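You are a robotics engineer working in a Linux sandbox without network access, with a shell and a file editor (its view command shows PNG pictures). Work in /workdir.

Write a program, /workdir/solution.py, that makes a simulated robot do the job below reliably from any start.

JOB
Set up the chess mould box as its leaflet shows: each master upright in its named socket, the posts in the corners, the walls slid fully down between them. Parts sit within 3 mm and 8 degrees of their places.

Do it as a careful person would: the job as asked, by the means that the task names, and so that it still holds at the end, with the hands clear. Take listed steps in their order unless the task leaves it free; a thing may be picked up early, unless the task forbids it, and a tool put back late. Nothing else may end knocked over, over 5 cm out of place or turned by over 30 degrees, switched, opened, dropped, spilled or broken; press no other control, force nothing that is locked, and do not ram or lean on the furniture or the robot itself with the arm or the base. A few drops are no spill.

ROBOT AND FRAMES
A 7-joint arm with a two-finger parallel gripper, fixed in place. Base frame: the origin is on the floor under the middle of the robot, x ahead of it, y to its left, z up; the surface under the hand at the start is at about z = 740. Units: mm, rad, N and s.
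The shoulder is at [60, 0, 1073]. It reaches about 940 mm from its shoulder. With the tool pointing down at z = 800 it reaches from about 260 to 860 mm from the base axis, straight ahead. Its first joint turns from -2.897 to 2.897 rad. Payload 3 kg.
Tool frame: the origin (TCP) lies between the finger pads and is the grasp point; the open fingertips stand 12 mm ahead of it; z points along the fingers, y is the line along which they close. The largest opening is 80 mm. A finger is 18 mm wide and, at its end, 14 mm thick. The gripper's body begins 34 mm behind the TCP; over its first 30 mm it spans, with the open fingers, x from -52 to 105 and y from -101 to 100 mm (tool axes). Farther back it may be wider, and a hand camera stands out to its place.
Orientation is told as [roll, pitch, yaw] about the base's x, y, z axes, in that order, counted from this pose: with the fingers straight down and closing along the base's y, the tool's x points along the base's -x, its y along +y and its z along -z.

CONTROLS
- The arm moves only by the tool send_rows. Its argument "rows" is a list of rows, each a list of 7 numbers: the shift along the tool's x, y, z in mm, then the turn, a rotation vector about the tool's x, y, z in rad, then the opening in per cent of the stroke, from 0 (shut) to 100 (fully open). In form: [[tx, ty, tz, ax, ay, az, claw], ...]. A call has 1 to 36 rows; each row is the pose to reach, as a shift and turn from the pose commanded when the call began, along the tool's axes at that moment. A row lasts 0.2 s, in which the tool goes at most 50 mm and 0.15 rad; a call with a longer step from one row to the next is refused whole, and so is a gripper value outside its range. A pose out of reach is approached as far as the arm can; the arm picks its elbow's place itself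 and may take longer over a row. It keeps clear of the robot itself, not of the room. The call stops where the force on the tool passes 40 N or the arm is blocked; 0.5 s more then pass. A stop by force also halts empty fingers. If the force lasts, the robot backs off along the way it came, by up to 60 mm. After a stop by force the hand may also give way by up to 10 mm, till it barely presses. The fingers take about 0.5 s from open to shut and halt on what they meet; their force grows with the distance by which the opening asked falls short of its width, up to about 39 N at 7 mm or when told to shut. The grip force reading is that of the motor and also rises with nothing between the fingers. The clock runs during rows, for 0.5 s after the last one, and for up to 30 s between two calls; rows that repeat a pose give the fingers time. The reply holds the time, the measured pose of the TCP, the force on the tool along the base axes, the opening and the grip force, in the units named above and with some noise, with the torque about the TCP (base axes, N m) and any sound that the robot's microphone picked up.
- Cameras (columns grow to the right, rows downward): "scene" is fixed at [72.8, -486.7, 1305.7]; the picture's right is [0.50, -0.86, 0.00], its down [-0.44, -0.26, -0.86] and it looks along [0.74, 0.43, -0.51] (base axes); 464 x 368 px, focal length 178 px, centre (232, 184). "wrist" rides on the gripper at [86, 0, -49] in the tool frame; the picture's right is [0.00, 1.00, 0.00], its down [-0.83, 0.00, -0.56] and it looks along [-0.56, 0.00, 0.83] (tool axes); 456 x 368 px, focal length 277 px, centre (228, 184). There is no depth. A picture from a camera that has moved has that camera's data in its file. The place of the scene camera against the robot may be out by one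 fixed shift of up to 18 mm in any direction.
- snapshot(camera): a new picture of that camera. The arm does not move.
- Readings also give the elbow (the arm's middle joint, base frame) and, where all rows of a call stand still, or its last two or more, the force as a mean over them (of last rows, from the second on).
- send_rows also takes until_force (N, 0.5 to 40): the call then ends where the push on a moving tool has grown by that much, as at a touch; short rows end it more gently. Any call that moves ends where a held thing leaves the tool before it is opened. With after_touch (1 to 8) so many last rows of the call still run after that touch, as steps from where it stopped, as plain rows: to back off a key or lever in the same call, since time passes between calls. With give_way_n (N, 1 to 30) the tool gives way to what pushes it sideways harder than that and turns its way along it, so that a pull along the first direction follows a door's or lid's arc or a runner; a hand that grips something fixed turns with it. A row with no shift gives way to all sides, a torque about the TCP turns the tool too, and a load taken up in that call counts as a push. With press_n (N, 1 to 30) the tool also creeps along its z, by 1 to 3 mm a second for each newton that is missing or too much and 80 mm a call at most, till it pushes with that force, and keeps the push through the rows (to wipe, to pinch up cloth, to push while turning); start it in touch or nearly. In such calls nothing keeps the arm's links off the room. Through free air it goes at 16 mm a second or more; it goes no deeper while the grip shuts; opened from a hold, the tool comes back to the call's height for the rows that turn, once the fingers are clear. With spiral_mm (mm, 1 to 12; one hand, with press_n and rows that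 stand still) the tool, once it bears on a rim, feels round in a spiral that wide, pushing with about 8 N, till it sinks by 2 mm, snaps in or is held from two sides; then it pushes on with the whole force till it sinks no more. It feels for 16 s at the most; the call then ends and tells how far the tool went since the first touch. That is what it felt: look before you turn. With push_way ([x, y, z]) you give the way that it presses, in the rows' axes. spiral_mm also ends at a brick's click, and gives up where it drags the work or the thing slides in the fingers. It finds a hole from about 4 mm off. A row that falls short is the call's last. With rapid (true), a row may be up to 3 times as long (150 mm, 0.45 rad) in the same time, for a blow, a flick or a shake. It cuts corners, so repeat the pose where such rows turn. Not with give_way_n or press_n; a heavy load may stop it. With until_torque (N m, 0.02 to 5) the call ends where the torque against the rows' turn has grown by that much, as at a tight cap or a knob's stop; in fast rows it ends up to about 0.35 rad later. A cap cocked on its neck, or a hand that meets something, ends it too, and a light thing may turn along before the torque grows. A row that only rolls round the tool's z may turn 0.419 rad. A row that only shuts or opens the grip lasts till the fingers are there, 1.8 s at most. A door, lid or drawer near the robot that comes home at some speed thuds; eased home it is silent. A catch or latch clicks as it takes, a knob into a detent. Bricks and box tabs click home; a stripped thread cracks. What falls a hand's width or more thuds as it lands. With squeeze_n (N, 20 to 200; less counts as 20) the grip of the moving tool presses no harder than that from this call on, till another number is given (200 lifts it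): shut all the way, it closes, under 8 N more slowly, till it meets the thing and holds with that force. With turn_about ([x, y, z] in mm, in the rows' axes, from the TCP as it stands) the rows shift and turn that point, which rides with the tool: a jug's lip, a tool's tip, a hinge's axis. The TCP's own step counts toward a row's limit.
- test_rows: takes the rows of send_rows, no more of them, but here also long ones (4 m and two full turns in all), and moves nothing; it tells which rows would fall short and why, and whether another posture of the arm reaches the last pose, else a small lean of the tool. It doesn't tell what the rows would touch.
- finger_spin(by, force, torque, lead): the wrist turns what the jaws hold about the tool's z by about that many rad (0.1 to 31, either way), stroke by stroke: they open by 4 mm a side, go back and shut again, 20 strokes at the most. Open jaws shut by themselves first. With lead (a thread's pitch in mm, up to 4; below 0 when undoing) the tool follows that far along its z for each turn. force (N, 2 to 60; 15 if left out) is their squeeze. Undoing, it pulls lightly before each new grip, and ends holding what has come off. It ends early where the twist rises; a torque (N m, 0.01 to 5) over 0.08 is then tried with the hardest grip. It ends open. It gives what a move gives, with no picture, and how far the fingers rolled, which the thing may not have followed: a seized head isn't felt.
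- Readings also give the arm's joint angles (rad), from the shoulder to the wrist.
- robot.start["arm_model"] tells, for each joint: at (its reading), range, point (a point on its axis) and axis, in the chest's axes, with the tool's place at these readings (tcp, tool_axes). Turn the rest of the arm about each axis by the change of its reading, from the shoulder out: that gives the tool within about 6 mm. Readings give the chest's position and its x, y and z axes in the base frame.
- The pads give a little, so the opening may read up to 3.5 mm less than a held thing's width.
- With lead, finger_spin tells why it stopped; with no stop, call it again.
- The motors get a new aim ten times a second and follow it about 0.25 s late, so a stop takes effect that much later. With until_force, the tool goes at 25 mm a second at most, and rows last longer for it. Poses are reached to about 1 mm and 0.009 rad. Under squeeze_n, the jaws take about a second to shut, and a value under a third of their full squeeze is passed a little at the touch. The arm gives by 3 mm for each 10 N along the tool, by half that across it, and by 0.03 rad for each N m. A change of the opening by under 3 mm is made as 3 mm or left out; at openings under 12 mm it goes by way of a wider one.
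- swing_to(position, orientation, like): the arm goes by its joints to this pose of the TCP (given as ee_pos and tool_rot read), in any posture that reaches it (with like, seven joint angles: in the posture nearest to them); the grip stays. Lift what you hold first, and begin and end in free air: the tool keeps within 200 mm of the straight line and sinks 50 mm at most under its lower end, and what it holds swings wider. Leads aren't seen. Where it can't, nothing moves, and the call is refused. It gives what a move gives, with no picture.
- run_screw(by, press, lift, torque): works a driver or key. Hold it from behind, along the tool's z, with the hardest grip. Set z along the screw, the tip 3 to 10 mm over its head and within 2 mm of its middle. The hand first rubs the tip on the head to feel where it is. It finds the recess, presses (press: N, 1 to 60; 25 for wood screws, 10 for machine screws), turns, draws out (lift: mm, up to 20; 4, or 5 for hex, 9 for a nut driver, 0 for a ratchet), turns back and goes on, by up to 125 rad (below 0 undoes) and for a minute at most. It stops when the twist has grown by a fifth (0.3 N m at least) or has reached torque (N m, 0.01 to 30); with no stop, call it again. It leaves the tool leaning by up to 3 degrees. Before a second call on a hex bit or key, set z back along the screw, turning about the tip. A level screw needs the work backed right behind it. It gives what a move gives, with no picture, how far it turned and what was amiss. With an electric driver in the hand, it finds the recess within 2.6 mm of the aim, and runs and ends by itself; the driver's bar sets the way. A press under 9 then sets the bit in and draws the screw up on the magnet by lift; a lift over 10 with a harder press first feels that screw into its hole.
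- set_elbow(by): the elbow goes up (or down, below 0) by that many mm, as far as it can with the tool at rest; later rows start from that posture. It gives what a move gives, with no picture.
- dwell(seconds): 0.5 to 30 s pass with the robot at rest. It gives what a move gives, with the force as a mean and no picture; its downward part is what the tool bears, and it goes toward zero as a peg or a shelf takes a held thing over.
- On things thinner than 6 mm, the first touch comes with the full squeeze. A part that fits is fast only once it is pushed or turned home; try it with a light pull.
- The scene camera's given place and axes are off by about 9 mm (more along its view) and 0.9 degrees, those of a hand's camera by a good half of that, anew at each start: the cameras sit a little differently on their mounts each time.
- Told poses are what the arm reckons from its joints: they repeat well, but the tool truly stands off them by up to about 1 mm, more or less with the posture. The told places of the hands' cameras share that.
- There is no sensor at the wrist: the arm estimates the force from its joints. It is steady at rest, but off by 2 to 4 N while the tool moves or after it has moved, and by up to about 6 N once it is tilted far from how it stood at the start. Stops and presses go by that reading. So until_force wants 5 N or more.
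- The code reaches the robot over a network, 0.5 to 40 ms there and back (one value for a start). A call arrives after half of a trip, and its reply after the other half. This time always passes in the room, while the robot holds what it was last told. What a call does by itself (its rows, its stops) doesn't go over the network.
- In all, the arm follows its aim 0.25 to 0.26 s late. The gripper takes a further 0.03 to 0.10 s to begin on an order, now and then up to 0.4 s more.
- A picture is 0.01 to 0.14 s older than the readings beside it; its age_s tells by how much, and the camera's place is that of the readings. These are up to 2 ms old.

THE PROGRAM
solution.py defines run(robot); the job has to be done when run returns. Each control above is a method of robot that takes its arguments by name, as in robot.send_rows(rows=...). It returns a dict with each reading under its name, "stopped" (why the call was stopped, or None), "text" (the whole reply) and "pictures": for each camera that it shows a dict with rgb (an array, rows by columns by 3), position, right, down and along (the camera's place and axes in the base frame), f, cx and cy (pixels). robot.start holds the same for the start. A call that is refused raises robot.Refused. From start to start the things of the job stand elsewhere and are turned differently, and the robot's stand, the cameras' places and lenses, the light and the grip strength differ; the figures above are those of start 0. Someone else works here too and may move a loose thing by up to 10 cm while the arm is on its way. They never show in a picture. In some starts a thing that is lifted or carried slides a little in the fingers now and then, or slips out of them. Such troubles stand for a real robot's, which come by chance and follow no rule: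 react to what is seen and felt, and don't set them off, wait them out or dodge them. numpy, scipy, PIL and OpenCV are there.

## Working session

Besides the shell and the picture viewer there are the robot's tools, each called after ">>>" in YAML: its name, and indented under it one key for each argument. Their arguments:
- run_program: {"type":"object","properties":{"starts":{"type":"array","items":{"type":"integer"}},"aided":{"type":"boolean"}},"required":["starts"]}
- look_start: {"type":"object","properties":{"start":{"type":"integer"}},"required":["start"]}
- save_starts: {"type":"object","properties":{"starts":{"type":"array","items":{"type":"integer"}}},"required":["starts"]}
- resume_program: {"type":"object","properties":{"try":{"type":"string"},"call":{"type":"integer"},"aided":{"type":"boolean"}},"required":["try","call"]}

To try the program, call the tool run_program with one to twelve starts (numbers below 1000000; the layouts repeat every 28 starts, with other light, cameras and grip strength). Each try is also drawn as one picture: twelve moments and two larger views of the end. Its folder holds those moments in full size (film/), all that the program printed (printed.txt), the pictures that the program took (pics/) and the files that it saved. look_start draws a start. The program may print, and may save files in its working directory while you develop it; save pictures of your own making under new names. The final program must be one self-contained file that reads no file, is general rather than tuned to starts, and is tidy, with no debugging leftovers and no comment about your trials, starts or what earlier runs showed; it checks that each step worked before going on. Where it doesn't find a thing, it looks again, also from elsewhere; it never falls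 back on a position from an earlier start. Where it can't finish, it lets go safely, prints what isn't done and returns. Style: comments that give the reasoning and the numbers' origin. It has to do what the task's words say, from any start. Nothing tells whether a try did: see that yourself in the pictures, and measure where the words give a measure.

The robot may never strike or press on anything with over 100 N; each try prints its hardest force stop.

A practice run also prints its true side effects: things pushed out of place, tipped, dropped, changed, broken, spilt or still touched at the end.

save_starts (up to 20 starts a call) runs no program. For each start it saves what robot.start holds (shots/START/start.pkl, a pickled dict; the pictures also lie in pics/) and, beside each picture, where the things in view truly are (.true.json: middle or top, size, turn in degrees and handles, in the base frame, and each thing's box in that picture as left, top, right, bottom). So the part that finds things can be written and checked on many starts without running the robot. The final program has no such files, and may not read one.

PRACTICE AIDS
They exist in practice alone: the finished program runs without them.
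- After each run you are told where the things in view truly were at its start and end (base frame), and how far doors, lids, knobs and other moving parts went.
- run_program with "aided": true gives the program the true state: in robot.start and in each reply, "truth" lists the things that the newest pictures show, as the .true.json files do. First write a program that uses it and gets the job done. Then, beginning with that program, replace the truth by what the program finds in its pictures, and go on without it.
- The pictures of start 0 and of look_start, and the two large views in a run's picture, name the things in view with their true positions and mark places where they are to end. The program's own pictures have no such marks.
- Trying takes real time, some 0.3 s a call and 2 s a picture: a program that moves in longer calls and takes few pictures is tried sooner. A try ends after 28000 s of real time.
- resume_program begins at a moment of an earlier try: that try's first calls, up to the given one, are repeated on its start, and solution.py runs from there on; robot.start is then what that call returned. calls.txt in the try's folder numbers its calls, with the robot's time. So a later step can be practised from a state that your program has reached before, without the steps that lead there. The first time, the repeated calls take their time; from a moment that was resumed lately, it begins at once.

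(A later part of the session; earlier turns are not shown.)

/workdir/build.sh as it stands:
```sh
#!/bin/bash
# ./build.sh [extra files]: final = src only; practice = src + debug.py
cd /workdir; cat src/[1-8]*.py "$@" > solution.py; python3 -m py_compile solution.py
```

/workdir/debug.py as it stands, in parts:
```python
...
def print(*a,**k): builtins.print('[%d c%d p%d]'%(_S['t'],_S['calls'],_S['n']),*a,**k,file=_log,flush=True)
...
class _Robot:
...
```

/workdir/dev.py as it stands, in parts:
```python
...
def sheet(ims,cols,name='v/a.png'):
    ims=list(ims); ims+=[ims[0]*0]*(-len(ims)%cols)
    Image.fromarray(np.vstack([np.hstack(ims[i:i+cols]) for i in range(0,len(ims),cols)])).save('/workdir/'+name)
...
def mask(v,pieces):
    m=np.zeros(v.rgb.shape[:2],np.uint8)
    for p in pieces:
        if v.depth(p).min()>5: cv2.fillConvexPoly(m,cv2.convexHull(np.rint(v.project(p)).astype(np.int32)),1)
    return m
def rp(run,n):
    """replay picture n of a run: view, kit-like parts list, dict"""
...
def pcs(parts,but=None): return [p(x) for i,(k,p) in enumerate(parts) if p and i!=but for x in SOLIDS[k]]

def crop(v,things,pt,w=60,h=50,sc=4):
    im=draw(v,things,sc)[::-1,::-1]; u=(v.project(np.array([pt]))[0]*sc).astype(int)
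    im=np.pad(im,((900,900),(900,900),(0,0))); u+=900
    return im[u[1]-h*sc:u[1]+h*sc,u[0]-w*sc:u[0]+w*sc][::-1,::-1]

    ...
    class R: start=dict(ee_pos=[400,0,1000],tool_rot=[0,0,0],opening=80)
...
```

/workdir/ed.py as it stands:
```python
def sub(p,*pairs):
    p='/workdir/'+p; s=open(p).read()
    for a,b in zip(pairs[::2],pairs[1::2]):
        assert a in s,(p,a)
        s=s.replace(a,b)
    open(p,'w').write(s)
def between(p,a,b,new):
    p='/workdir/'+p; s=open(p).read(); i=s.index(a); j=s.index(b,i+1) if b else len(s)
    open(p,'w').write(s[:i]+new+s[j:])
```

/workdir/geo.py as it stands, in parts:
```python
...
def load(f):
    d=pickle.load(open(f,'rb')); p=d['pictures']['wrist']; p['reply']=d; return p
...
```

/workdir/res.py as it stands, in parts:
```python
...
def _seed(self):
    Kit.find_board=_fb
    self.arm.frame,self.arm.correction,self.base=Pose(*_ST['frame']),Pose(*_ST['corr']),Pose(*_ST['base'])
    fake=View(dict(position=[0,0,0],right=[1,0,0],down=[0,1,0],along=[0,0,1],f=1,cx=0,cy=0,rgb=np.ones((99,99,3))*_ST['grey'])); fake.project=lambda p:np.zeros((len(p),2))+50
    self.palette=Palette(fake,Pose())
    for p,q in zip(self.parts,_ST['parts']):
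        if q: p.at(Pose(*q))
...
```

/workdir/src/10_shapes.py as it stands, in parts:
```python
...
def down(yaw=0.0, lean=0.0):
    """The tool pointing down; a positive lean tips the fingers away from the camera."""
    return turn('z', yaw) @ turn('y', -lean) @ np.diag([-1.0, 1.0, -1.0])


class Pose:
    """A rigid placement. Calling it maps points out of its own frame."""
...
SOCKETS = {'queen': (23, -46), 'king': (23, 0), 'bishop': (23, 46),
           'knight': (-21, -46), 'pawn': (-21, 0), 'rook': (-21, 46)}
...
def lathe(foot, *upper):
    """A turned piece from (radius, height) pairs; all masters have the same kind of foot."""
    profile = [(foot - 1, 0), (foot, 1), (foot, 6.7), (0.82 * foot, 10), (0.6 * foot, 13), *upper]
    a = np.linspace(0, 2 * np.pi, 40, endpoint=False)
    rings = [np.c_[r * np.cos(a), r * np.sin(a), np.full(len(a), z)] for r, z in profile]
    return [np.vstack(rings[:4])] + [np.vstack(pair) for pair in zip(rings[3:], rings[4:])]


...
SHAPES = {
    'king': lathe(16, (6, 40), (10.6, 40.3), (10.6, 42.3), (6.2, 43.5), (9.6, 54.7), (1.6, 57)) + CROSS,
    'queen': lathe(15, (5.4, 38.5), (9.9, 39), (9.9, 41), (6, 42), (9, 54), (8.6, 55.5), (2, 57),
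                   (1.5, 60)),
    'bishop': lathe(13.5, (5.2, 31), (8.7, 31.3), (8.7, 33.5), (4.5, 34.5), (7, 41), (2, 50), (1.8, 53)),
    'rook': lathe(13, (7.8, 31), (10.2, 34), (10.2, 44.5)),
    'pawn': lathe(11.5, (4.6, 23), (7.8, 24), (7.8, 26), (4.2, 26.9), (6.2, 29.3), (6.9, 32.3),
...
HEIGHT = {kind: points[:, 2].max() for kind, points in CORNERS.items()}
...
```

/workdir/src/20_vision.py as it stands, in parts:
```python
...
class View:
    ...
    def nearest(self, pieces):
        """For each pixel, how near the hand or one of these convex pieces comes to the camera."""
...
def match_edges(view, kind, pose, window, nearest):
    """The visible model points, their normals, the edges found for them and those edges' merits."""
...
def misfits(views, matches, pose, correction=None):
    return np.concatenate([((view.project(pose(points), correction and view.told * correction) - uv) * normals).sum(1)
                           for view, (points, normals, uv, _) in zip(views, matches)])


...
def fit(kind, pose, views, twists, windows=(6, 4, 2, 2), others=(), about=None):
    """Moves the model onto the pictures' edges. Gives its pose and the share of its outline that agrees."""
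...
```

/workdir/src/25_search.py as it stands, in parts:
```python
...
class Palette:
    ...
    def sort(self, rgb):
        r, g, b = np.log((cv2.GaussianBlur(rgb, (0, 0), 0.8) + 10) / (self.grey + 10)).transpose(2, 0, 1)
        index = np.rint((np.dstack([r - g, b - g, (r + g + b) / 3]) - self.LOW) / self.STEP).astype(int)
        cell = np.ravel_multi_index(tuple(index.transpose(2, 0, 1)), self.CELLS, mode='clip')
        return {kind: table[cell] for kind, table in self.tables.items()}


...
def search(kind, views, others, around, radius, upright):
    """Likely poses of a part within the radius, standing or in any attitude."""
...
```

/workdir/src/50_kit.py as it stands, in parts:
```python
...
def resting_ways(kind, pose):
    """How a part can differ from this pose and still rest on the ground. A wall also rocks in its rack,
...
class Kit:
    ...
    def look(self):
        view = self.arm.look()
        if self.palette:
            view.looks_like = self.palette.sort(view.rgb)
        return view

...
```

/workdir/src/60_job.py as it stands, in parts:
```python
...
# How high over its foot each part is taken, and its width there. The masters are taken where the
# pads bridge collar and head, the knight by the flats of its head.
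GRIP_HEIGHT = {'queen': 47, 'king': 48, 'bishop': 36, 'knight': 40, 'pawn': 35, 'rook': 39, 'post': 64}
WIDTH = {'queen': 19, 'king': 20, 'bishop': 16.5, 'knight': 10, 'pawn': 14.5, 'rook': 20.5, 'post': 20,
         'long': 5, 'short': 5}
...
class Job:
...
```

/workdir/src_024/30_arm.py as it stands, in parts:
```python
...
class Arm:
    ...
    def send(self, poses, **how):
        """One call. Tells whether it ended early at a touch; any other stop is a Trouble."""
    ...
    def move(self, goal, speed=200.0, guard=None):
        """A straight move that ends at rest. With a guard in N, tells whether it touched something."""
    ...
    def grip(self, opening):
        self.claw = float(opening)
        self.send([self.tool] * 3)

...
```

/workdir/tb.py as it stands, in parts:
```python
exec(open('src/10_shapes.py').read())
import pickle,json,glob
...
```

View /workdir/v/a.png

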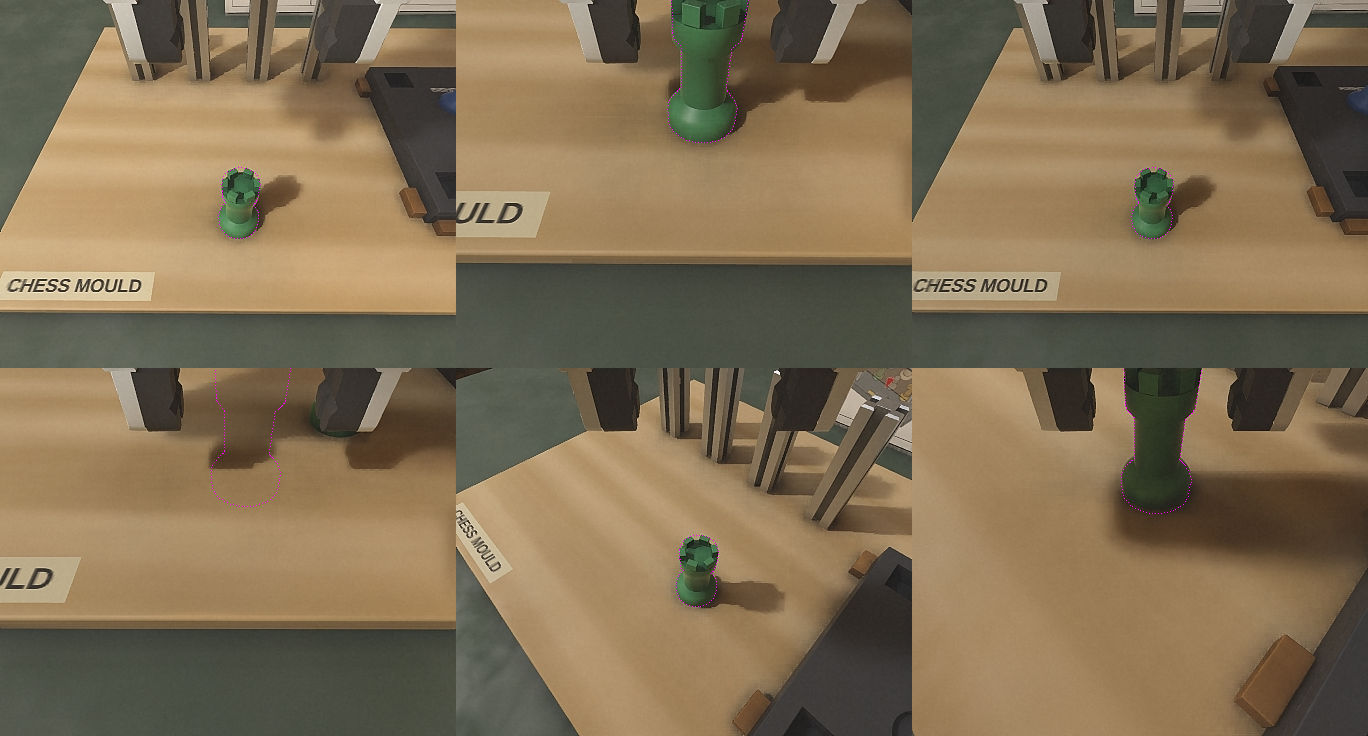

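```bash
cd /workdir && grep -n -B12 -A6 "at 88 N" runs/032_start113/log.txt | cut -c1-260 | head -40; cat > e.py <<'E'
from dev import *
def cols(run,n,i=None,kind=None):
    v,parts,d=rp(run,n)
    if i is None: i=d['held']; p=v.tool*Pose(*d['hold'])
    else: p=parts[i][1]
    k=parts[i][0]
    m=mask(v,[p(x) for x in SHAPES[k]]); m=cv2.erode(m,np.ones((5,5))); m&=~mask(v,v.hand)&1
    r,g,b=np.log((cv2.GaussianBlur(v.rgb,(0,0),.8)+10)/(d['grey']+10)).transpose(2,0,1)
    X=np.dstack([r-g,b-g,(r+g+b)/3])[m>0]; L=v.looks_like[k][m>0]
    o=np.argsort(X[:,2])
    print(run,n,k,'like',L.mean(),'grey',d['grey'])
    for c in np.array_split(o,5): print('    ',X[c].mean(0),X[c].std(0),L[c].mean().round(2))
cols('032_start115',78,5); cols('032_start115',62); cols('032_start115',60)
E
python3 e.py
```

```text
71-[247 c153 p60]    DONE True knight q0.93 d[ 0.3  0.6 -0. ]  (true-est [-1.  -1.   0.1] y0 t0)
72-[247 c153 p60] PICK pawn [-74.7 159.9 -16. ] y-49.3 t0.0
73-[258 c159 p62]    gripped 14.6 yaw -0 tilt 0 q0.77 d[-0.1 -0.2  0. ]  (true-est [-0.9 -0.5 -0.4] y47 t0)
74-[259 c161 p63]    hold True q0.32 d[0.  0.2 0.3] at [-75. 160. -10.]  (true-est [-0.7 -0.7 -0.2] y47 t0)
75-[265 c165 p64]    hold True q0.30 d[0.  0.  0.3] at [-58. 107.   6.]  (true-est [-0.9 -1.1 -0.3] y46 t0)
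76-[268 c167 p65]    hold True q0.27 d[-0.  -0.1 -0.3] at [-39.  53.   6.]  (true-est [-0.8 -0.3  0.6] y46 t0)
77-[272 c169 p66]    hold True q0.46 d[-2.5  0.2  1.3] at [-21.  -0.   6.]  (true-est [-0.4 -0.8  0. ] y46 t0)
78-[272 c169 p66]    base q0.98 d[-0.4  0.3  0. ] [0.2 0.2 0. ] y-0.0 t0.0
79-[275 c171 p66]    lower left -0.1
80-[279 c174 p67]    base q0.87 d[0. 0. 0.] [0.2 0.2 0. ] y-0.0 t0.0
81-[279 c174 p67]    DONE True pawn q0.86 d[0.6 0.3 0. ]  (true-est [-0.9 -0.3 -0.5] y43 t0)
82-[279 c174 p67] PICK rook [-62.9 212.6 -16. ] y88.4 t0.0
83:[289 c181 p69]       stop: stopped in row 2: the force on the tool passed its limit at 88 N (the readings are from after the stop); the commanded pose is now the measured one [0.3, 0.4, 0.8] 20.5
84:[289 c181 p69] stopped in row 2: the force on the tool passed its limit at 88 N (the readings are from after the stop); the commanded pose is now the measured one; looking again
85-[291 c182 p69]       stop: stopped in row 4: the force on the tool changed by as much as was asked; th [0.9, 0.1, 1.7] 20.5
86-[291 c182 p69]    lower left -0.1
87-[296 c186 p70]    base q0.89 d[-0.1  0.1  0. ] [0.1 0.3 0. ] y0.0 t0.0
88-[296 c186 p70] SURVEY [-63. 214.  24.]
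89-[307 c192 p73]    seek rook [-63.5 213.3 -16. ] y-41.1 t0.0  (true-est [-0.6 -0.3 -0. ] y-90 t0)
90-[307 c192 p73] PICK rook [-63.5 213.3 -16. ] y-41.1 t0.0
032_start115 78 rook like 0.8903155 grey [69.74 67.48 66.91]
     [-0.12 -0.22 -0.54] [0.04 0.05 0.06] 0.73
     [-0.14 -0.29 -0.44] [0.03 0.03 0.01] 0.96
     [-0.15 -0.32 -0.39] [0.04 0.03 0.02] 0.96
     [-0.17 -0.35 -0.33] [0.04 0.03 0.02] 0.95
     [-0.15 -0.37 -0.25] [0.07 0.03 0.06] 0.85
032_start115 62 pawn like 0.81198853 grey [69.74 67.48 66.91]
     [ 0.04 -0.07 -0.32] [0.03 0.05 0.16] 0.42
     [ 0.03 -0.04  0.1 ] [0.03 0.04 0.1 ] 0.73
     [ 0.01 -0.01  0.34] [0.02 0.02 0.05] 0.95
     [ 0.   -0.01  0.49] [0.01 0.01 0.03] 0.98
     [-0.   -0.    0.61] [0.01 0.01 0.05] 0.99
032_start115 60 pawn like 0.78818184 grey [69.74 67.48 66.91]
     [ 0.05 -0.07 -0.35] [0.03 0.05 0.2 ] 0.39
     [ 0.02 -0.03  0.1 ] [0.03 0.04 0.08] 0.68
     [ 0.01 -0.01  0.3 ] [0.02 0.03 0.05] 0.92
     [ 0.01 -0.01  0.43] [0.01 0.01 0.03] 0.97
     [-0.   -0.01  0.55] [0.01 0.01 0.05] 0.98
```

```bash
cd /workdir && grep -h -A1 "PICK rook" runs/0{18,28,32}_start*/log.txt | grep gripped | awk '{print $5}' | tr '\n' ' '; cat > e.py <<'E'
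from dev import *
ims=[]
for run,n in (('032_start115',65),('032_start113',68),('032_start115',66),('032_start113',69)):
    v,parts,d=rp(run,n); k,p=parts[5]
    p=fit(k,p,[v],resting_ways(k,p),(6,4,2,2),pcs(parts,5))[0]
    im=cv2.resize(v.rgb.astype(np.uint8),None,fx=1,fy=1)
    if n in (65,68): ims.append(crop(v,[],p([0,0,30]),30,25,12))
    else: ims.append(crop(v,[],p([0,0,33]),120,100,3))
sheet(ims,2)
E
python3 e.py
```

```text
20.4 20.3 20.0 20.5 20.5 20.4 20.4 20.3 20.5 20.4 20.4 20.9 20.1 20.5 20.5 20.5 20.3 20.9 21.0 20.5 20.7 19.9 20.4 20.0 20.2 
```

View /workdir/v/a.png

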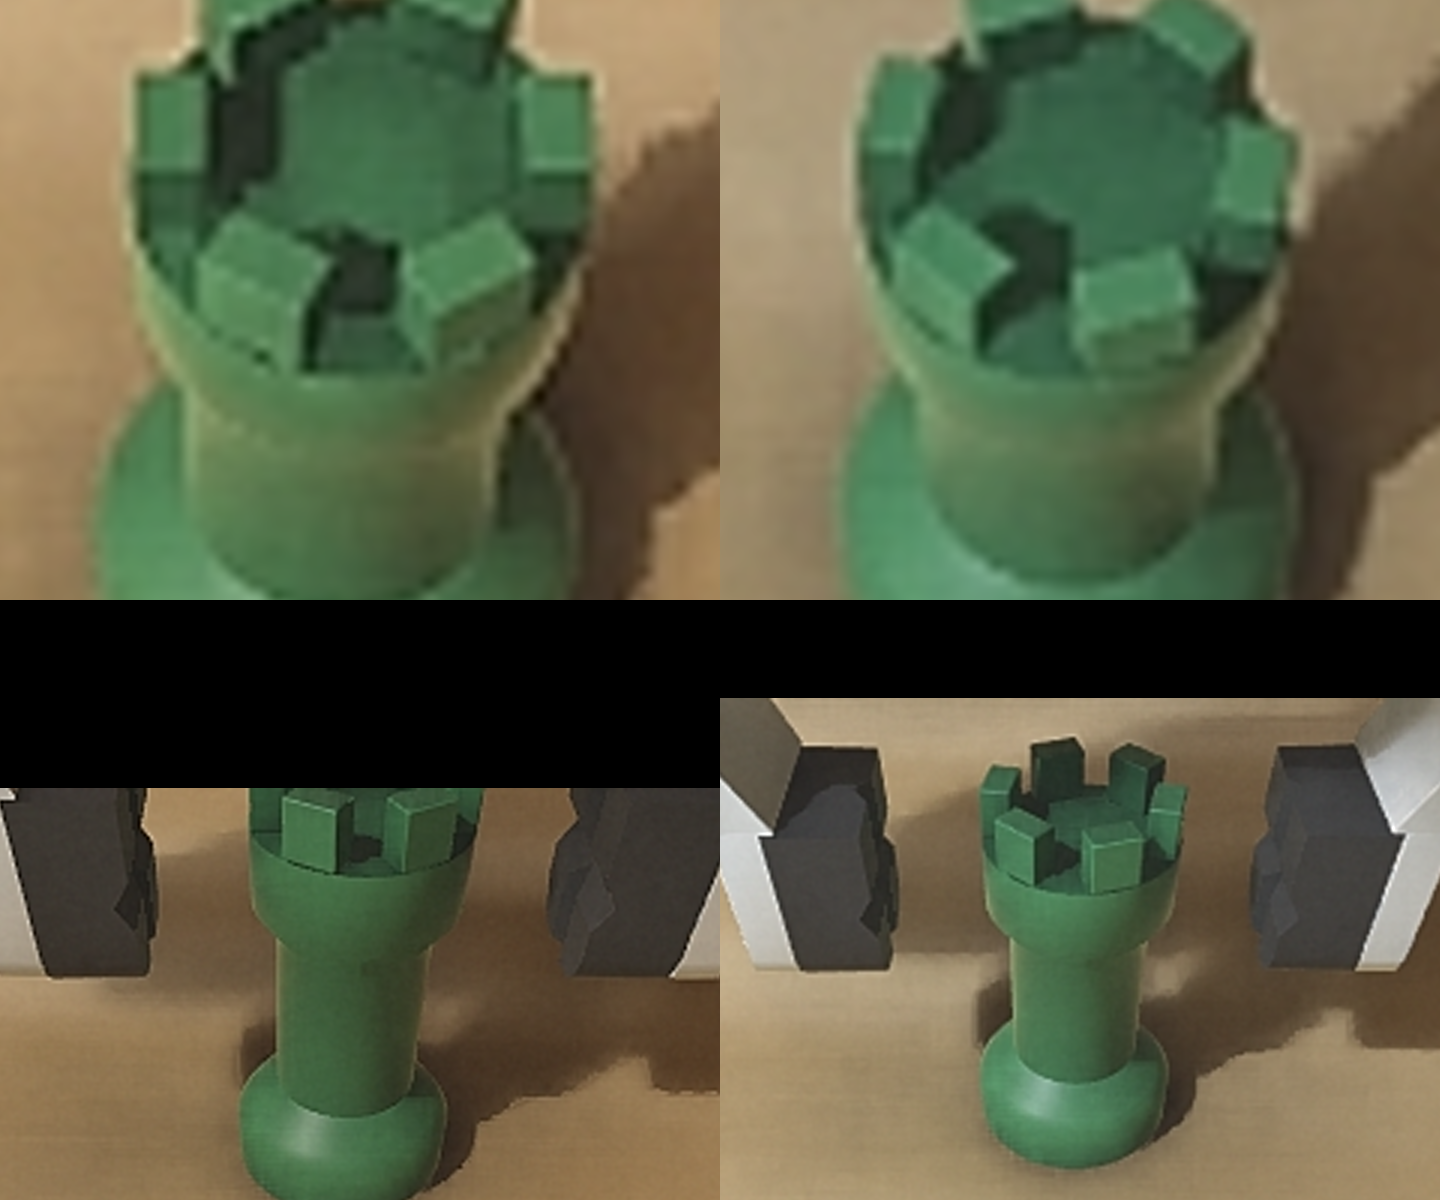

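```bash
cd /workdir && cat mkres.py; sed -n 178,182p runs/032_start113/calls.txt; cat > x3.py <<'E'

def run(robot):
    robot=_Robot(robot); job=Job(robot); _seed(job); arm=job.arm; rng=np.random.default_rng(1)
    c=job.kit.parts[5].pose.p.copy()
    def where():
        v=job.kit.look(); T=[t for t in _S['truth'] if 'rook' in t['name']]
        return arm.frame(T[0]['centre'])*[1,1,0]+[0,0,-16], T[0]['tilt']
    for name,h,slow in (('low',30,0),('slow',39,1)):
        ops=[]
        for i in range(90):
            if i%10==0:
                c,t=where(); print(name,i,c,t)
                if t>3: return
            tool=Pose(c+[*rng.normal(0,.5,2),h+rng.normal(0,.4)],down(rng.uniform(-30,30)))
            try:
                arm.move(tool)
                if slow:
                    for o in (27,24,21,18): arm.claw=o; arm.send([arm.tool]*2)
                arm.grip(0); ops.append(arm.opening)
                y=tool.R[:,1]; c=c+y*((tool.p-c)@y)
                arm.grip(42)
            except Trouble as t:
                print('STOP',name,i,t); arm.grip(42); break
        print(name,len(ops),'openings',np.min(ops),np.mean(ops),np.max(ops))
E
python3 mkres.py 032_start113 69; cat res.py | cut -c1-200 | tail -12
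```

```text
"""mkres.py RUN PIC -> res.py : practice harness that seeds the kit from a saved picture's state (for resume_program)"""
import sys,pickle,glob,numpy as np
d=pickle.load(open(sorted(glob.glob(f'/workdir/runs/{sys.argv[1]}*/p{int(sys.argv[2]):03d}.pkl'),key=len)[0],'rb'))
L=lambda p:p and (np.array(p[0]).tolist(),np.array(p[1]).tolist())
st=dict(frame=L(d['frame']),corr=L(d['corr']),grey=np.array(d['grey']).tolist(),base=L(d['base']),parts=[L(p) for k,p in d['parts']],hold=L(d['hold']),held=d['held'])
open('/workdir/res.py','w').write(f'''
_ST={st!r}
_fb=Kit.find_board
def _seed(self):
    Kit.find_board=_fb
    self.arm.frame,self.arm.correction,self.base=Pose(*_ST['frame']),Pose(*_ST['corr']),Pose(*_ST['base'])
    fake=View(dict(position=[0,0,0],right=[1,0,0],down=[0,1,0],along=[0,0,1],f=1,cx=0,cy=0,rgb=np.ones((99,99,3))*_ST['grey'])); fake.project=lambda p:np.zeros((len(p),2))+50
    self.palette=Palette(fake,Pose())
    for p,q in zip(self.parts,_ST['parts']):
        if q: p.at(Pose(*q))
Kit.find_board=_seed
Kit.take_stock=lambda self: (_scenario(_S['job']) if '_scenario' in globals() else None, self.find_missing())
''')
print('calls',d['calls'],'held',d['held'],'opening',d['opening'])
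178 284.2 s send_rows
179 288.8 s send_rows
180 288.8 s snapshot
181 289.8 s send_rows
182 291.0 s send_rows
calls 180 held None opening 42.6

_ST={'frame': ([-710.6646081553779, 85.00970399767058, -764.6381573326289], [[0.706749352681638, 0.70746398149534, 0.00025955894724685193], [-0.7074638603467777, 0.7067493899383581, -0.000431422059721
_fb=Kit.find_board
def _seed(self):
    Kit.find_board=_fb
    self.arm.frame,self.arm.correction,self.base=Pose(*_ST['frame']),Pose(*_ST['corr']),Pose(*_ST['base'])
    fake=View(dict(position=[0,0,0],right=[1,0,0],down=[0,1,0],along=[0,0,1],f=1,cx=0,cy=0,rgb=np.ones((99,99,3))*_ST['grey'])); fake.project=lambda p:np.zeros((len(p),2))+50
    self.palette=Palette(fake,Pose())
    for p,q in zip(self.parts,_ST['parts']):
        if q: p.at(Pose(*q))
Kit.find_board=_seed
Kit.take_stock=lambda self: (_scenario(_S['job']) if '_scenario' in globals() else None, self.find_missing())
```

```bash
cd /workdir && sed -i 's/_seed(job);/_seed(job.kit);/' x3.py && ./build.sh debug.py res.py x3.py
```

```text
(no output)
```

>>> resume_program:
  try: "032_start113"
  call: 180
  aided: true

```text
start 113: the program ran to its end; ended at 1425 s after 918 calls; force stops 0; side effects: none; picture: runs/033_start113/film.png
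truly, at the start (base frame, mm): blue bishop master middle [403.0, 601.0, 775.0], turned -45.0 degrees; white king master middle [357.0, 647.0, 782.0], turned -45.0 degrees; red queen master middle [444.0, 569.0, 779.0], turned 22.0 degrees; green rook master middle [367.0, 548.0, 771.0], turned -178.0 degrees; grey pawn master middle [396.0, 502.0, 768.0], turned -45.0 degrees; yellow knight master middle [317.0, 603.0, 774.0], turned 57.0 degrees; slotted corner post middle [516.0, 608.0, 793.0], turned -45.0 degrees; slotted corner post middle [477.0, 647.0, 793.0], turned -45.0 degrees; slotted corner post middle [438.0, 686.0, 793.0], turned -45.0 degrees; slotted corner post middle [400.0, 725.0, 793.0], turned -45.0 degrees; long mould wall middle [792.0, 212.0, 788.0], turned 45.0 degrees; long mould wall middle [753.0, 251.0, 788.0], turned 45.0 degrees; short mould wall middle [714.0, 290.0, 788.0], turned 45.0 degrees; short mould wall middle [675.0, 329.0, 788.0], turned 45.0 degrees
truly, at the end (base frame, mm): white king master middle [579.0, 458.0, 793.0], turned -46.0 degrees; red queen master middle [611.0, 426.0, 790.0], turned 17.0 degrees; green rook master middle [374.0, 536.0, 771.0], turned -172.0 degrees; yellow knight master middle [580.0, 395.0, 785.0], turned -45.0 degrees; slotted corner post middle [516.0, 608.0, 793.0], turned -45.0 degrees; slotted corner post middle [477.0, 647.0, 793.0], turned -45.0 degrees; long mould wall middle [792.0, 212.0, 788.0], turned 45.0 degrees; long mould wall middle [753.0, 251.0, 788.0], turned 45.0 degrees; short mould wall middle [714.0, 290.0, 788.0], turned 45.0 degrees; short mould wall middle [675.0, 329.0, 788.0], turned 45.0 degrees; mould base middle [562.0, 442.0, 757.0], turned -45.0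 degrees; chess mould parts board middle [580.0, 460.0, 750.0], turned -45.0 degrees; chess mould leaflet middle [806.0, 641.0, 873.0], turned -40.0 degrees
```

```bash
cd /workdir && cut -c1-200 runs/033*/log.txt
```

```text
[0 c1 p1] low 0 [-63.4 212.3 -16. ] 0
[333 c32 p2] low 10 [-63.4 210.9 -16. ] 0
[375 c63 p3] low 20 [-62.7 210.2 -16. ] 0
[417 c94 p4] low 30 [-62.7 211.6 -16. ] 0
[459 c125 p5] low 40 [-63.4 209.5 -16. ] 0
[504 c156 p6] low 50 [-64.1 210.2 -16. ] 0
[548 c187 p7] low 60 [-64.8 208.1 -16. ] 0
[588 c218 p8] low 70 [-65.5 207.4 -16. ] 0
[632 c249 p9] low 80 [-65.5 206.  -16. ] 0
[675 c279 p9] low 90 openings 20.6 20.88222222222222 21.0
[675 c280 p10] slow 0 [-66.2 206.7 -16. ] 0
[756 c351 p11] slow 10 [-66.2 205.3 -16. ] 0
[841 c422 p12] slow 20 [-66.9 204.6 -16. ] 0
[924 c493 p13] slow 30 [-66.9 206.  -16. ] 0
[1007 c564 p14] slow 40 [-67.6 206.7 -16. ] 0
[1092 c635 p15] slow 50 [-66.9 207.4 -16. ] 0
[1175 c706 p16] slow 60 [-66.2 205.3 -16. ] 0
[1256 c777 p17] slow 70 [-66.2 203.9 -16. ] 0
[1342 c848 p18] slow 80 [-66.2 201.  -16. ] 0
[1425 c918 p18] slow 90 openings 20.2 20.763333333333332 21.0
```

```bash
cd /workdir && python3 - <<'E'
from ed import *
sub('src/60_job.py',"""# pads bridge collar and head, the knight by the flats of its head.
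GRIP_HEIGHT = {'queen': 47, 'king': 48, 'bishop': 36, 'knight': 40, 'pawn': 35, 'rook': 39, 'post': 64}
WIDTH = {'queen': 19, 'king': 20, 'bishop': 16.5, 'knight': 10, 'pawn': 14.5, 'rook': 20.5, 'post': 20,""",
"""# pads bridge collar and head, the knight by the flats of its head, and the rook by the smooth band
# under its battlements.
GRIP_HEIGHT = {'queen': 47, 'king': 48, 'bishop': 36, 'knight': 40, 'pawn': 35, 'rook': 30, 'post': 64}
WIDTH = {'queen': 19, 'king': 20, 'bishop': 16.5, 'knight': 10, 'pawn': 14.5, 'rook': 21, 'post': 20,""")
E
cat > e.py <<'E'
from dev import *
v,parts,d=rp('032_start115',78); k,p=parts[5]; ims=[]
for w in ((6,4,2,2),(12,8,4,2,2),(3,2,2)):
    r=fit(k,p,[v],resting_ways(k,p),w,pcs(parts,5)); print(w,r[0].p,r[1]); ims.append(crop(v,[(k,r[0])],p([0,0,20]),70,80,3))
ims.append(crop(v,[(k,p)],p([0,0,20]),70,80,3))
m=match_edges(v,k,r[0],2,v.nearest([])); print(m[3].round(1)); print(misfits([v],[m],r[0]).round(1))
sheet(ims,4)
E
python3 e.py
```

```text
(6, 4, 2, 2) [-31.76 173.89 -16.  ] 0.27329577729497784
(12, 8, 4, 2, 2) [-31.77 173.92 -16.  ] 0.5752050287197408
(3, 2, 2) [-30.53 174.82 -16.  ] 0.62717741766219
[0.9 0.7 0.6 0.6 0.6 0.5 0.5 0.3 0.4 0.4 0.4 0.4 0.6 1.  0.8 0.9 0.8 0.6 0.2 0.2 0.3 0.5 0.3 0.2 0.  0.  0.1 0.1 0.1 0.1 0.1 0.1 0.1 0.1 0.2 0.4 0.2 0.1 0.3 0.2 0.3 0.3
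 0.5 0.3 0.2 0.2 0.2 0.2 0.5 0.7 0.8 0.8 0.9 0.9 0.5 0.3 0.4 0.4 0.5 0.5 0.9 0.7 0.4 0.4 0.4 0.4 0.4 0.4 0.4 0.4 0.5 0.6 0.6 0.6 0.5 0.5 0.4 0.4 0.4 0.3 0.3 0.3 0.3 0.3
 0.3 0.3 0.7 0.  0.5 0.4 0.3 0.4 0.6 0.9 1.  0.  0.2 0.2 0.  0.4 0.5 1.  1.  0.9 0.7 1.  1.  1.  0.9 0.9 0.5 0.5 0.4 0.3 0.4 0.6 1.  0.2 0.5 0.4 0.4 0.7 0.7 0.7 0.7 0.7
 0.7 0.7 0.9 0.7 0.9 0.8]
[-0.2 -0.4 -0.4 -0.5 -1.  -1.2 -1.  -0.6 -1.3 -0.   0.  -0.2 -0.3 -0.2  0.1  0.8  1.4  1.5 -0.   0.4  0.6  0.3  0.4  0.4  0.7  1.2  0.2  0.3 -0.4  0.6  0.7  0.6  0.2
  0.1  0.6  0.5  0.4 -0.7  0.4  0.6  0.1  0.2  0.   0.2 -0.3  0.1  0.8  0.1  0.9  1.   0.4  0.2 -0.3 -0.2 -1.1 -0.6 -1.   0.2 -0.  -0.6 -1.1  0.1 -0.1  0.1 -0.1  0.1
  0.1 -0.   0.1 -0.   0.  -0.  -0.1 -0.1 -0.9 -0.9 -0.8 -1.  -0.9 -0.9 -0.9 -0.9 -0.8 -0.8 -0.8 -0.8 -1.   1.4 -1.3 -0.3 -0.8 -1.5 -1.8 -1.9 -2.   1.9  1.8  0.8  4.
 -2.  -1.4 -0.1 -0.3 -0.1 -0.4 -0.4 -0.3 -0.3 -0.4 -0.3 -0.3 -0.3 -0.3 -0.8 -1.4 -1.9 -2.2  1.2  0.5 -2.1 -1.6 -1.2 -1.1 -1.1 -1.2 -1.4 -1.4 -1.4  0.9 -1.3 -0.8 -0.9]
```

View /workdir/v/a.png

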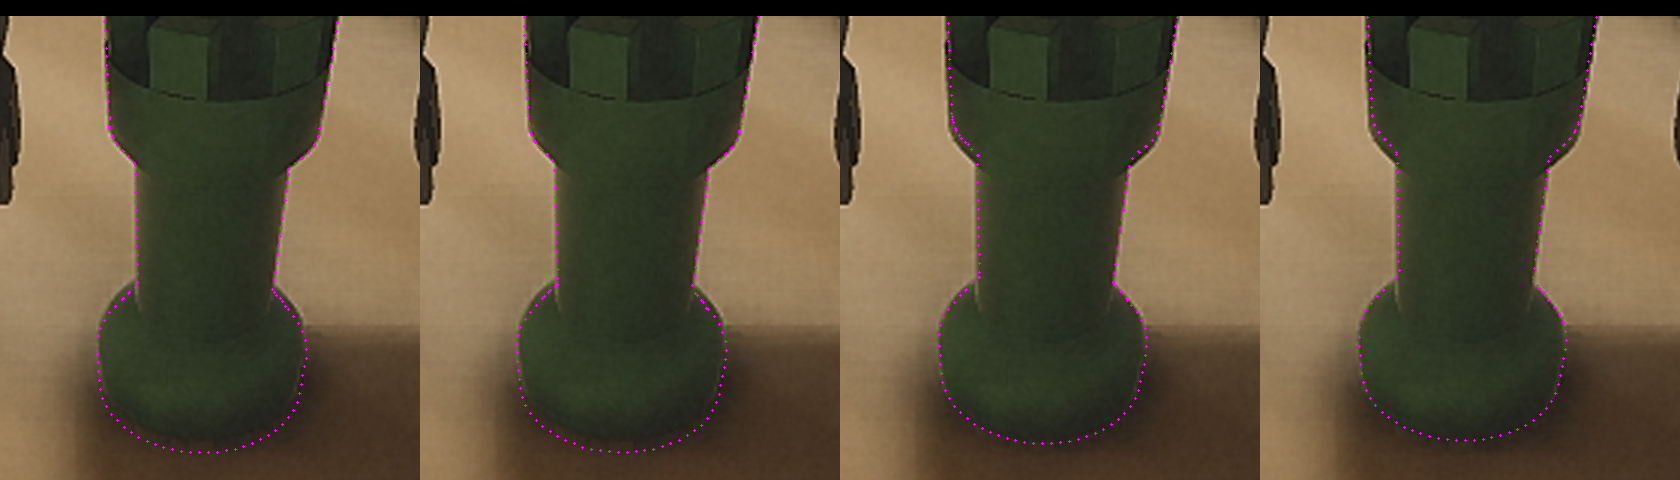

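```bash
cd /workdir && cat > x4.py <<'E'
from dev import *
import re,collections
# close views (fingers round the part) and in-hand views for masters
S=collections.defaultdict(list)
for dd in sorted(glob.glob('runs/028*')+glob.glob('runs/032*')):
    kind=None
    for l in open(dd+'/log.txt'):
        m=re.search(r'PICK (\w+)',l)
        if m: kind=m.group(1)
        m=re.search(r'p(\d+)\]\s+gripped .* q([\d.]+)',l)
        if m and kind in SOCKETS: S[kind].append((dd[5:],int(m.group(1)),float(m.group(2))))
for k,a in S.items(): print(k,np.sort([x[2] for x in a]))
pickle.dump(S,open('close.pkl','wb'))
E
python3 x4.py
```

```text
queen [0.67 0.67 0.68 0.68 0.68 0.68 0.69 0.69 0.69 0.69 0.7  0.71 0.72 0.72 0.72 0.73 0.73 0.73 0.73 0.74 0.75 0.75]
king [0.72 0.75 0.76 0.76 0.76 0.77 0.77 0.78 0.8  0.81 0.81 0.82 0.82 0.82 0.83 0.83 0.84 0.84 0.85 0.85 0.86 0.88 0.88]
bishop [0.52 0.71 0.71 0.72 0.74 0.74 0.74 0.75 0.75 0.75 0.76 0.76 0.76 0.77 0.77 0.78 0.78 0.79 0.8  0.81 0.81]
knight [0.68 0.71 0.71 0.76 0.77 0.77 0.78 0.78 0.79 0.79 0.8  0.81 0.81 0.82 0.82 0.82 0.82 0.83 0.84 0.84 0.84 0.84 0.85 0.85 0.85 0.85 0.85 0.86 0.87 0.87 0.88 0.88 0.88
 0.89 0.91]
pawn [0.66 0.71 0.73 0.76 0.76 0.77 0.77 0.77 0.77 0.78 0.78 0.78 0.79 0.79 0.8  0.82 0.83 0.83 0.83 0.84]
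rook [0.67 0.67 0.69 0.7  0.7  0.7  0.71 0.72 0.72 0.73 0.73 0.74 0.74 0.75 0.76 0.77 0.78 0.79 0.81]
```

```bash
cd /workdir && nproc && cat > x5.py <<'E'
from dev import *
from scipy.optimize import least_squares
S=pickle.load(open('close.pkl','rb'))
P={'rook':(13,[(7.8,31),(10.2,34),(10.2,44.5)]),
 'queen':(15,[(5.4, 38.5), (9.9, 39), (9.9, 41), (6, 42), (9, 54), (8.6, 55.5), (2, 57),(1.5, 60)]),
 'bishop':(13.5,[(5.2, 31), (8.7, 31.3), (8.7, 33.5), (4.5, 34.5), (7, 41), (2, 50), (1.8, 53)])}
def lathe2(prof):
    a = np.linspace(0, 2 * np.pi, 40, endpoint=False)
    rings = [np.c_[r * np.cos(a), r * np.sin(a), np.full(len(a), z)] for r, z in prof]
    return [np.vstack(rings[:4])] + [np.vstack(pair) for pair in zip(rings[3:], rings[4:])]
kind=sys.argv[1]; foot,up=P[kind]; i=list(SOCKETS).index(kind)
prof=np.array([(foot - 1, 0), (foot, 1), (foot, 6.7), (0.82 * foot, 10), (0.6 * foot, 13),*up],float)
D=[]
for run,n,q in S[kind][::2]:
  for m in (n,n-1):
    v,parts,d=rp(run,m); p=parts[i][1]; o=pcs(parts,i)
    if p: D.append((v,fit(kind,p,[v],resting_ways(kind,p),(6,4,2,2),o)[0],o))
def score(prof):
    SHAPES[kind]=lathe2(prof)
    return np.mean([fit(kind,p,[v],resting_ways(kind,p),(2,2),o)[1] for v,p,o in D])
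best=score(prof); print(best)
for step in (.6,.3):
  for j in range(2,len(prof)):
    for c in (0,1):
      for s in (step,-step):
        ok=False
        while True:
            q=prof.copy(); q[j,c]+=s*(1+c)
            if (j,c)==(2,0) or (np.diff(q[:,1])<0).any(): break
            sc=score(q)
            if sc<best+.001: break
            best,prof,ok=sc,q,True
        if ok: break
  print(kind,best,prof.round(1).tolist(),flush=True)
E
for k in rook queen bishop; do OMP_NUM_THREADS=1 timeout 500 python3 x5.py $k > x5_$k.txt 2>&1 & done; wait; cat x5_*.txt
```

```text
2
0.8347906972525257
bishop 0.8738257762366337 [[12.5, 0.0], [13.5, 1.0], [13.5, 7.9], [9.9, 10.0], [8.1, 13.0], [5.2, 31.0], [9.3, 31.3], [8.7, 33.5], [6.3, 35.7], [7.0, 41.0], [2.0, 50.0], [1.8, 51.8]]
bishop 0.903192154331583 [[12.5, 0.0], [13.5, 1.0], [13.5, 7.3], [9.9, 10.0], [8.1, 13.0], [5.2, 31.0], [9.0, 31.3], [9.0, 33.5], [6.6, 35.7], [7.0, 41.0], [2.0, 50.0], [2.4, 51.8]]
0.7991198952917429
queen 0.8419635559938015 [[14.0, 0.0], [15.0, 1.0], [15.0, 7.9], [11.7, 10.0], [9.0, 14.2], [5.4, 38.5], [9.9, 39.0], [9.9, 41.0], [6.6, 42.0], [9.6, 54.0], [8.6, 55.5], [2.0, 57.0], [1.5, 60.0]]
queen 0.8682336651735362 [[14.0, 0.0], [15.0, 1.0], [15.0, 7.3], [11.7, 10.0], [9.0, 14.2], [5.4, 38.5], [10.2, 39.0], [9.6, 41.0], [6.6, 42.0], [9.3, 53.4], [8.0, 55.5], [2.0, 57.0], [1.5, 60.0]]
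0.7754364839323211
rook 0.8096488566747603 [[12.0, 0.0], [13.0, 1.0], [13.0, 7.9], [8.9, 10.0], [7.2, 13.0], [7.8, 28.6], [10.2, 34.0], [10.2, 44.5]]
rook 0.8262378817777242 [[12.0, 0.0], [13.0, 1.0], [13.0, 7.9], [9.2, 10.0], [7.2, 13.0], [7.8, 28.6], [10.2, 34.0], [10.5, 45.1]]
```

```bash
cd /workdir && cat > x6.py <<'E'
from dev import *
S=pickle.load(open('close.pkl','rb'))
for kind in SOCKETS:
    i=list(SOCKETS).index(kind); A=[];E=[]
    for run,n,q in S[kind][:21]+[('032_start115',78,0)]*(kind=='rook'):
      a=[];e=[]
      for m in (n,n-1):
        v,parts,d=rp(run,m); p=parts[i][1]; o=pcs(parts,i)
        r=fit(kind,p,[v],resting_ways(kind,p),(6,4,2,2),o); a.append(r[1])
        T=[t for t in d['truth'] if kind in t['name']]
        e.append(v.tool.R.T@(Pose(*d['frame'])(T[0]['centre'])-r[0]([0,0,HEIGHT[kind]/2])) if T else [np.nan]*3)
      A.append(a);E.append(e)
    print(kind,'mean',np.mean(A,0),'min',np.min(A,0),'err',np.nanmean(E,0)[:,:2].ravel(),np.nanstd(E,0)[:,:2].ravel())
E
python3 x6.py; python3 - <<'E'
from ed import *
sub('src/10_shapes.py',"(foot, 6.7), (0.82 * foot, 10), (0.6 * foot, 13), *upper]","(foot, 7.3), (0.76 * foot, 10), (0.6 * foot, 13), *upper]",
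"""lathe(15, (5.4, 38.5), (9.9, 39), (9.9, 41), (6, 42), (9, 54), (8.6, 55.5), (2, 57),
                   (1.5, 60)),""","""lathe(15, (5.4, 38.5), (10, 39), (9.8, 41), (6.6, 42), (9.3, 53.5), (8, 55.5), (2, 57), (1.5, 60)),""",
"(5.2, 31), (8.7, 31.3), (8.7, 33.5), (4.5, 34.5), (7, 41)","(5.2, 31), (9, 31.3), (9, 33.5), (6.4, 35.5), (7, 41)",
"lathe(13, (7.8, 31), (10.2, 34), (10.2, 44.5))","lathe(13, (7.8, 29), (10.4, 34), (10.4, 44.5))")
E
python3 x6.py
```

```text
queen mean [0.71 0.9 ] min [0.67 0.87] err [ 0.03 -0.03  0.11 -0.  ] [0.77 0.64 0.6  0.65]
king mean [0.81 0.93] min [0.72 0.87] err [ 0.12 -0.02  0.18 -0.01] [0.67 0.61 0.58 0.65]
bishop mean [0.75 0.92] min [0.52 0.82] err [ 0.16 -0.16  0.27 -0.04] [0.65 0.56 0.67 0.52]
knight mean [0.84 0.91] min [0.76 0.85] err [0.61 0.66 0.17 0.67] [0.48 0.53 0.56 0.59]
pawn mean [0.78 0.93] min [0.66 0.84] err [ 0.26 -0.05  0.69  0.01] [0.58 0.47 0.52 0.54]
rook mean [0.71 0.82] min [0.27 0.75] err [ 0.23 -0.11  0.38 -0.07] [0.7  0.54 0.58 0.61]
queen mean [0.78 0.94] min [0.71 0.9 ] err [ 0.09 -0.02  0.16  0.02] [0.64 0.65 0.61 0.65]
king mean [0.83 0.93] min [0.75 0.87] err [ 0.12 -0.02  0.15  0.  ] [0.67 0.61 0.58 0.65]
bishop mean [0.86 0.94] min [0.81 0.9 ] err [ 0.19 -0.06  0.24  0.01] [0.65 0.56 0.65 0.53]
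knight mean [0.86 0.92] min [0.76 0.84] err [0.55 0.64 0.11 0.67] [0.49 0.54 0.56 0.59]
pawn mean [0.79 0.93] min [0.7  0.83] err [ 0.25 -0.03  0.68  0.01] [0.58 0.47 0.52 0.54]
rook mean [0.78 0.8 ] min [0.71 0.72] err [ 0.35 -0.05  0.28 -0.04] [0.63 0.53 0.58 0.6 ]
```

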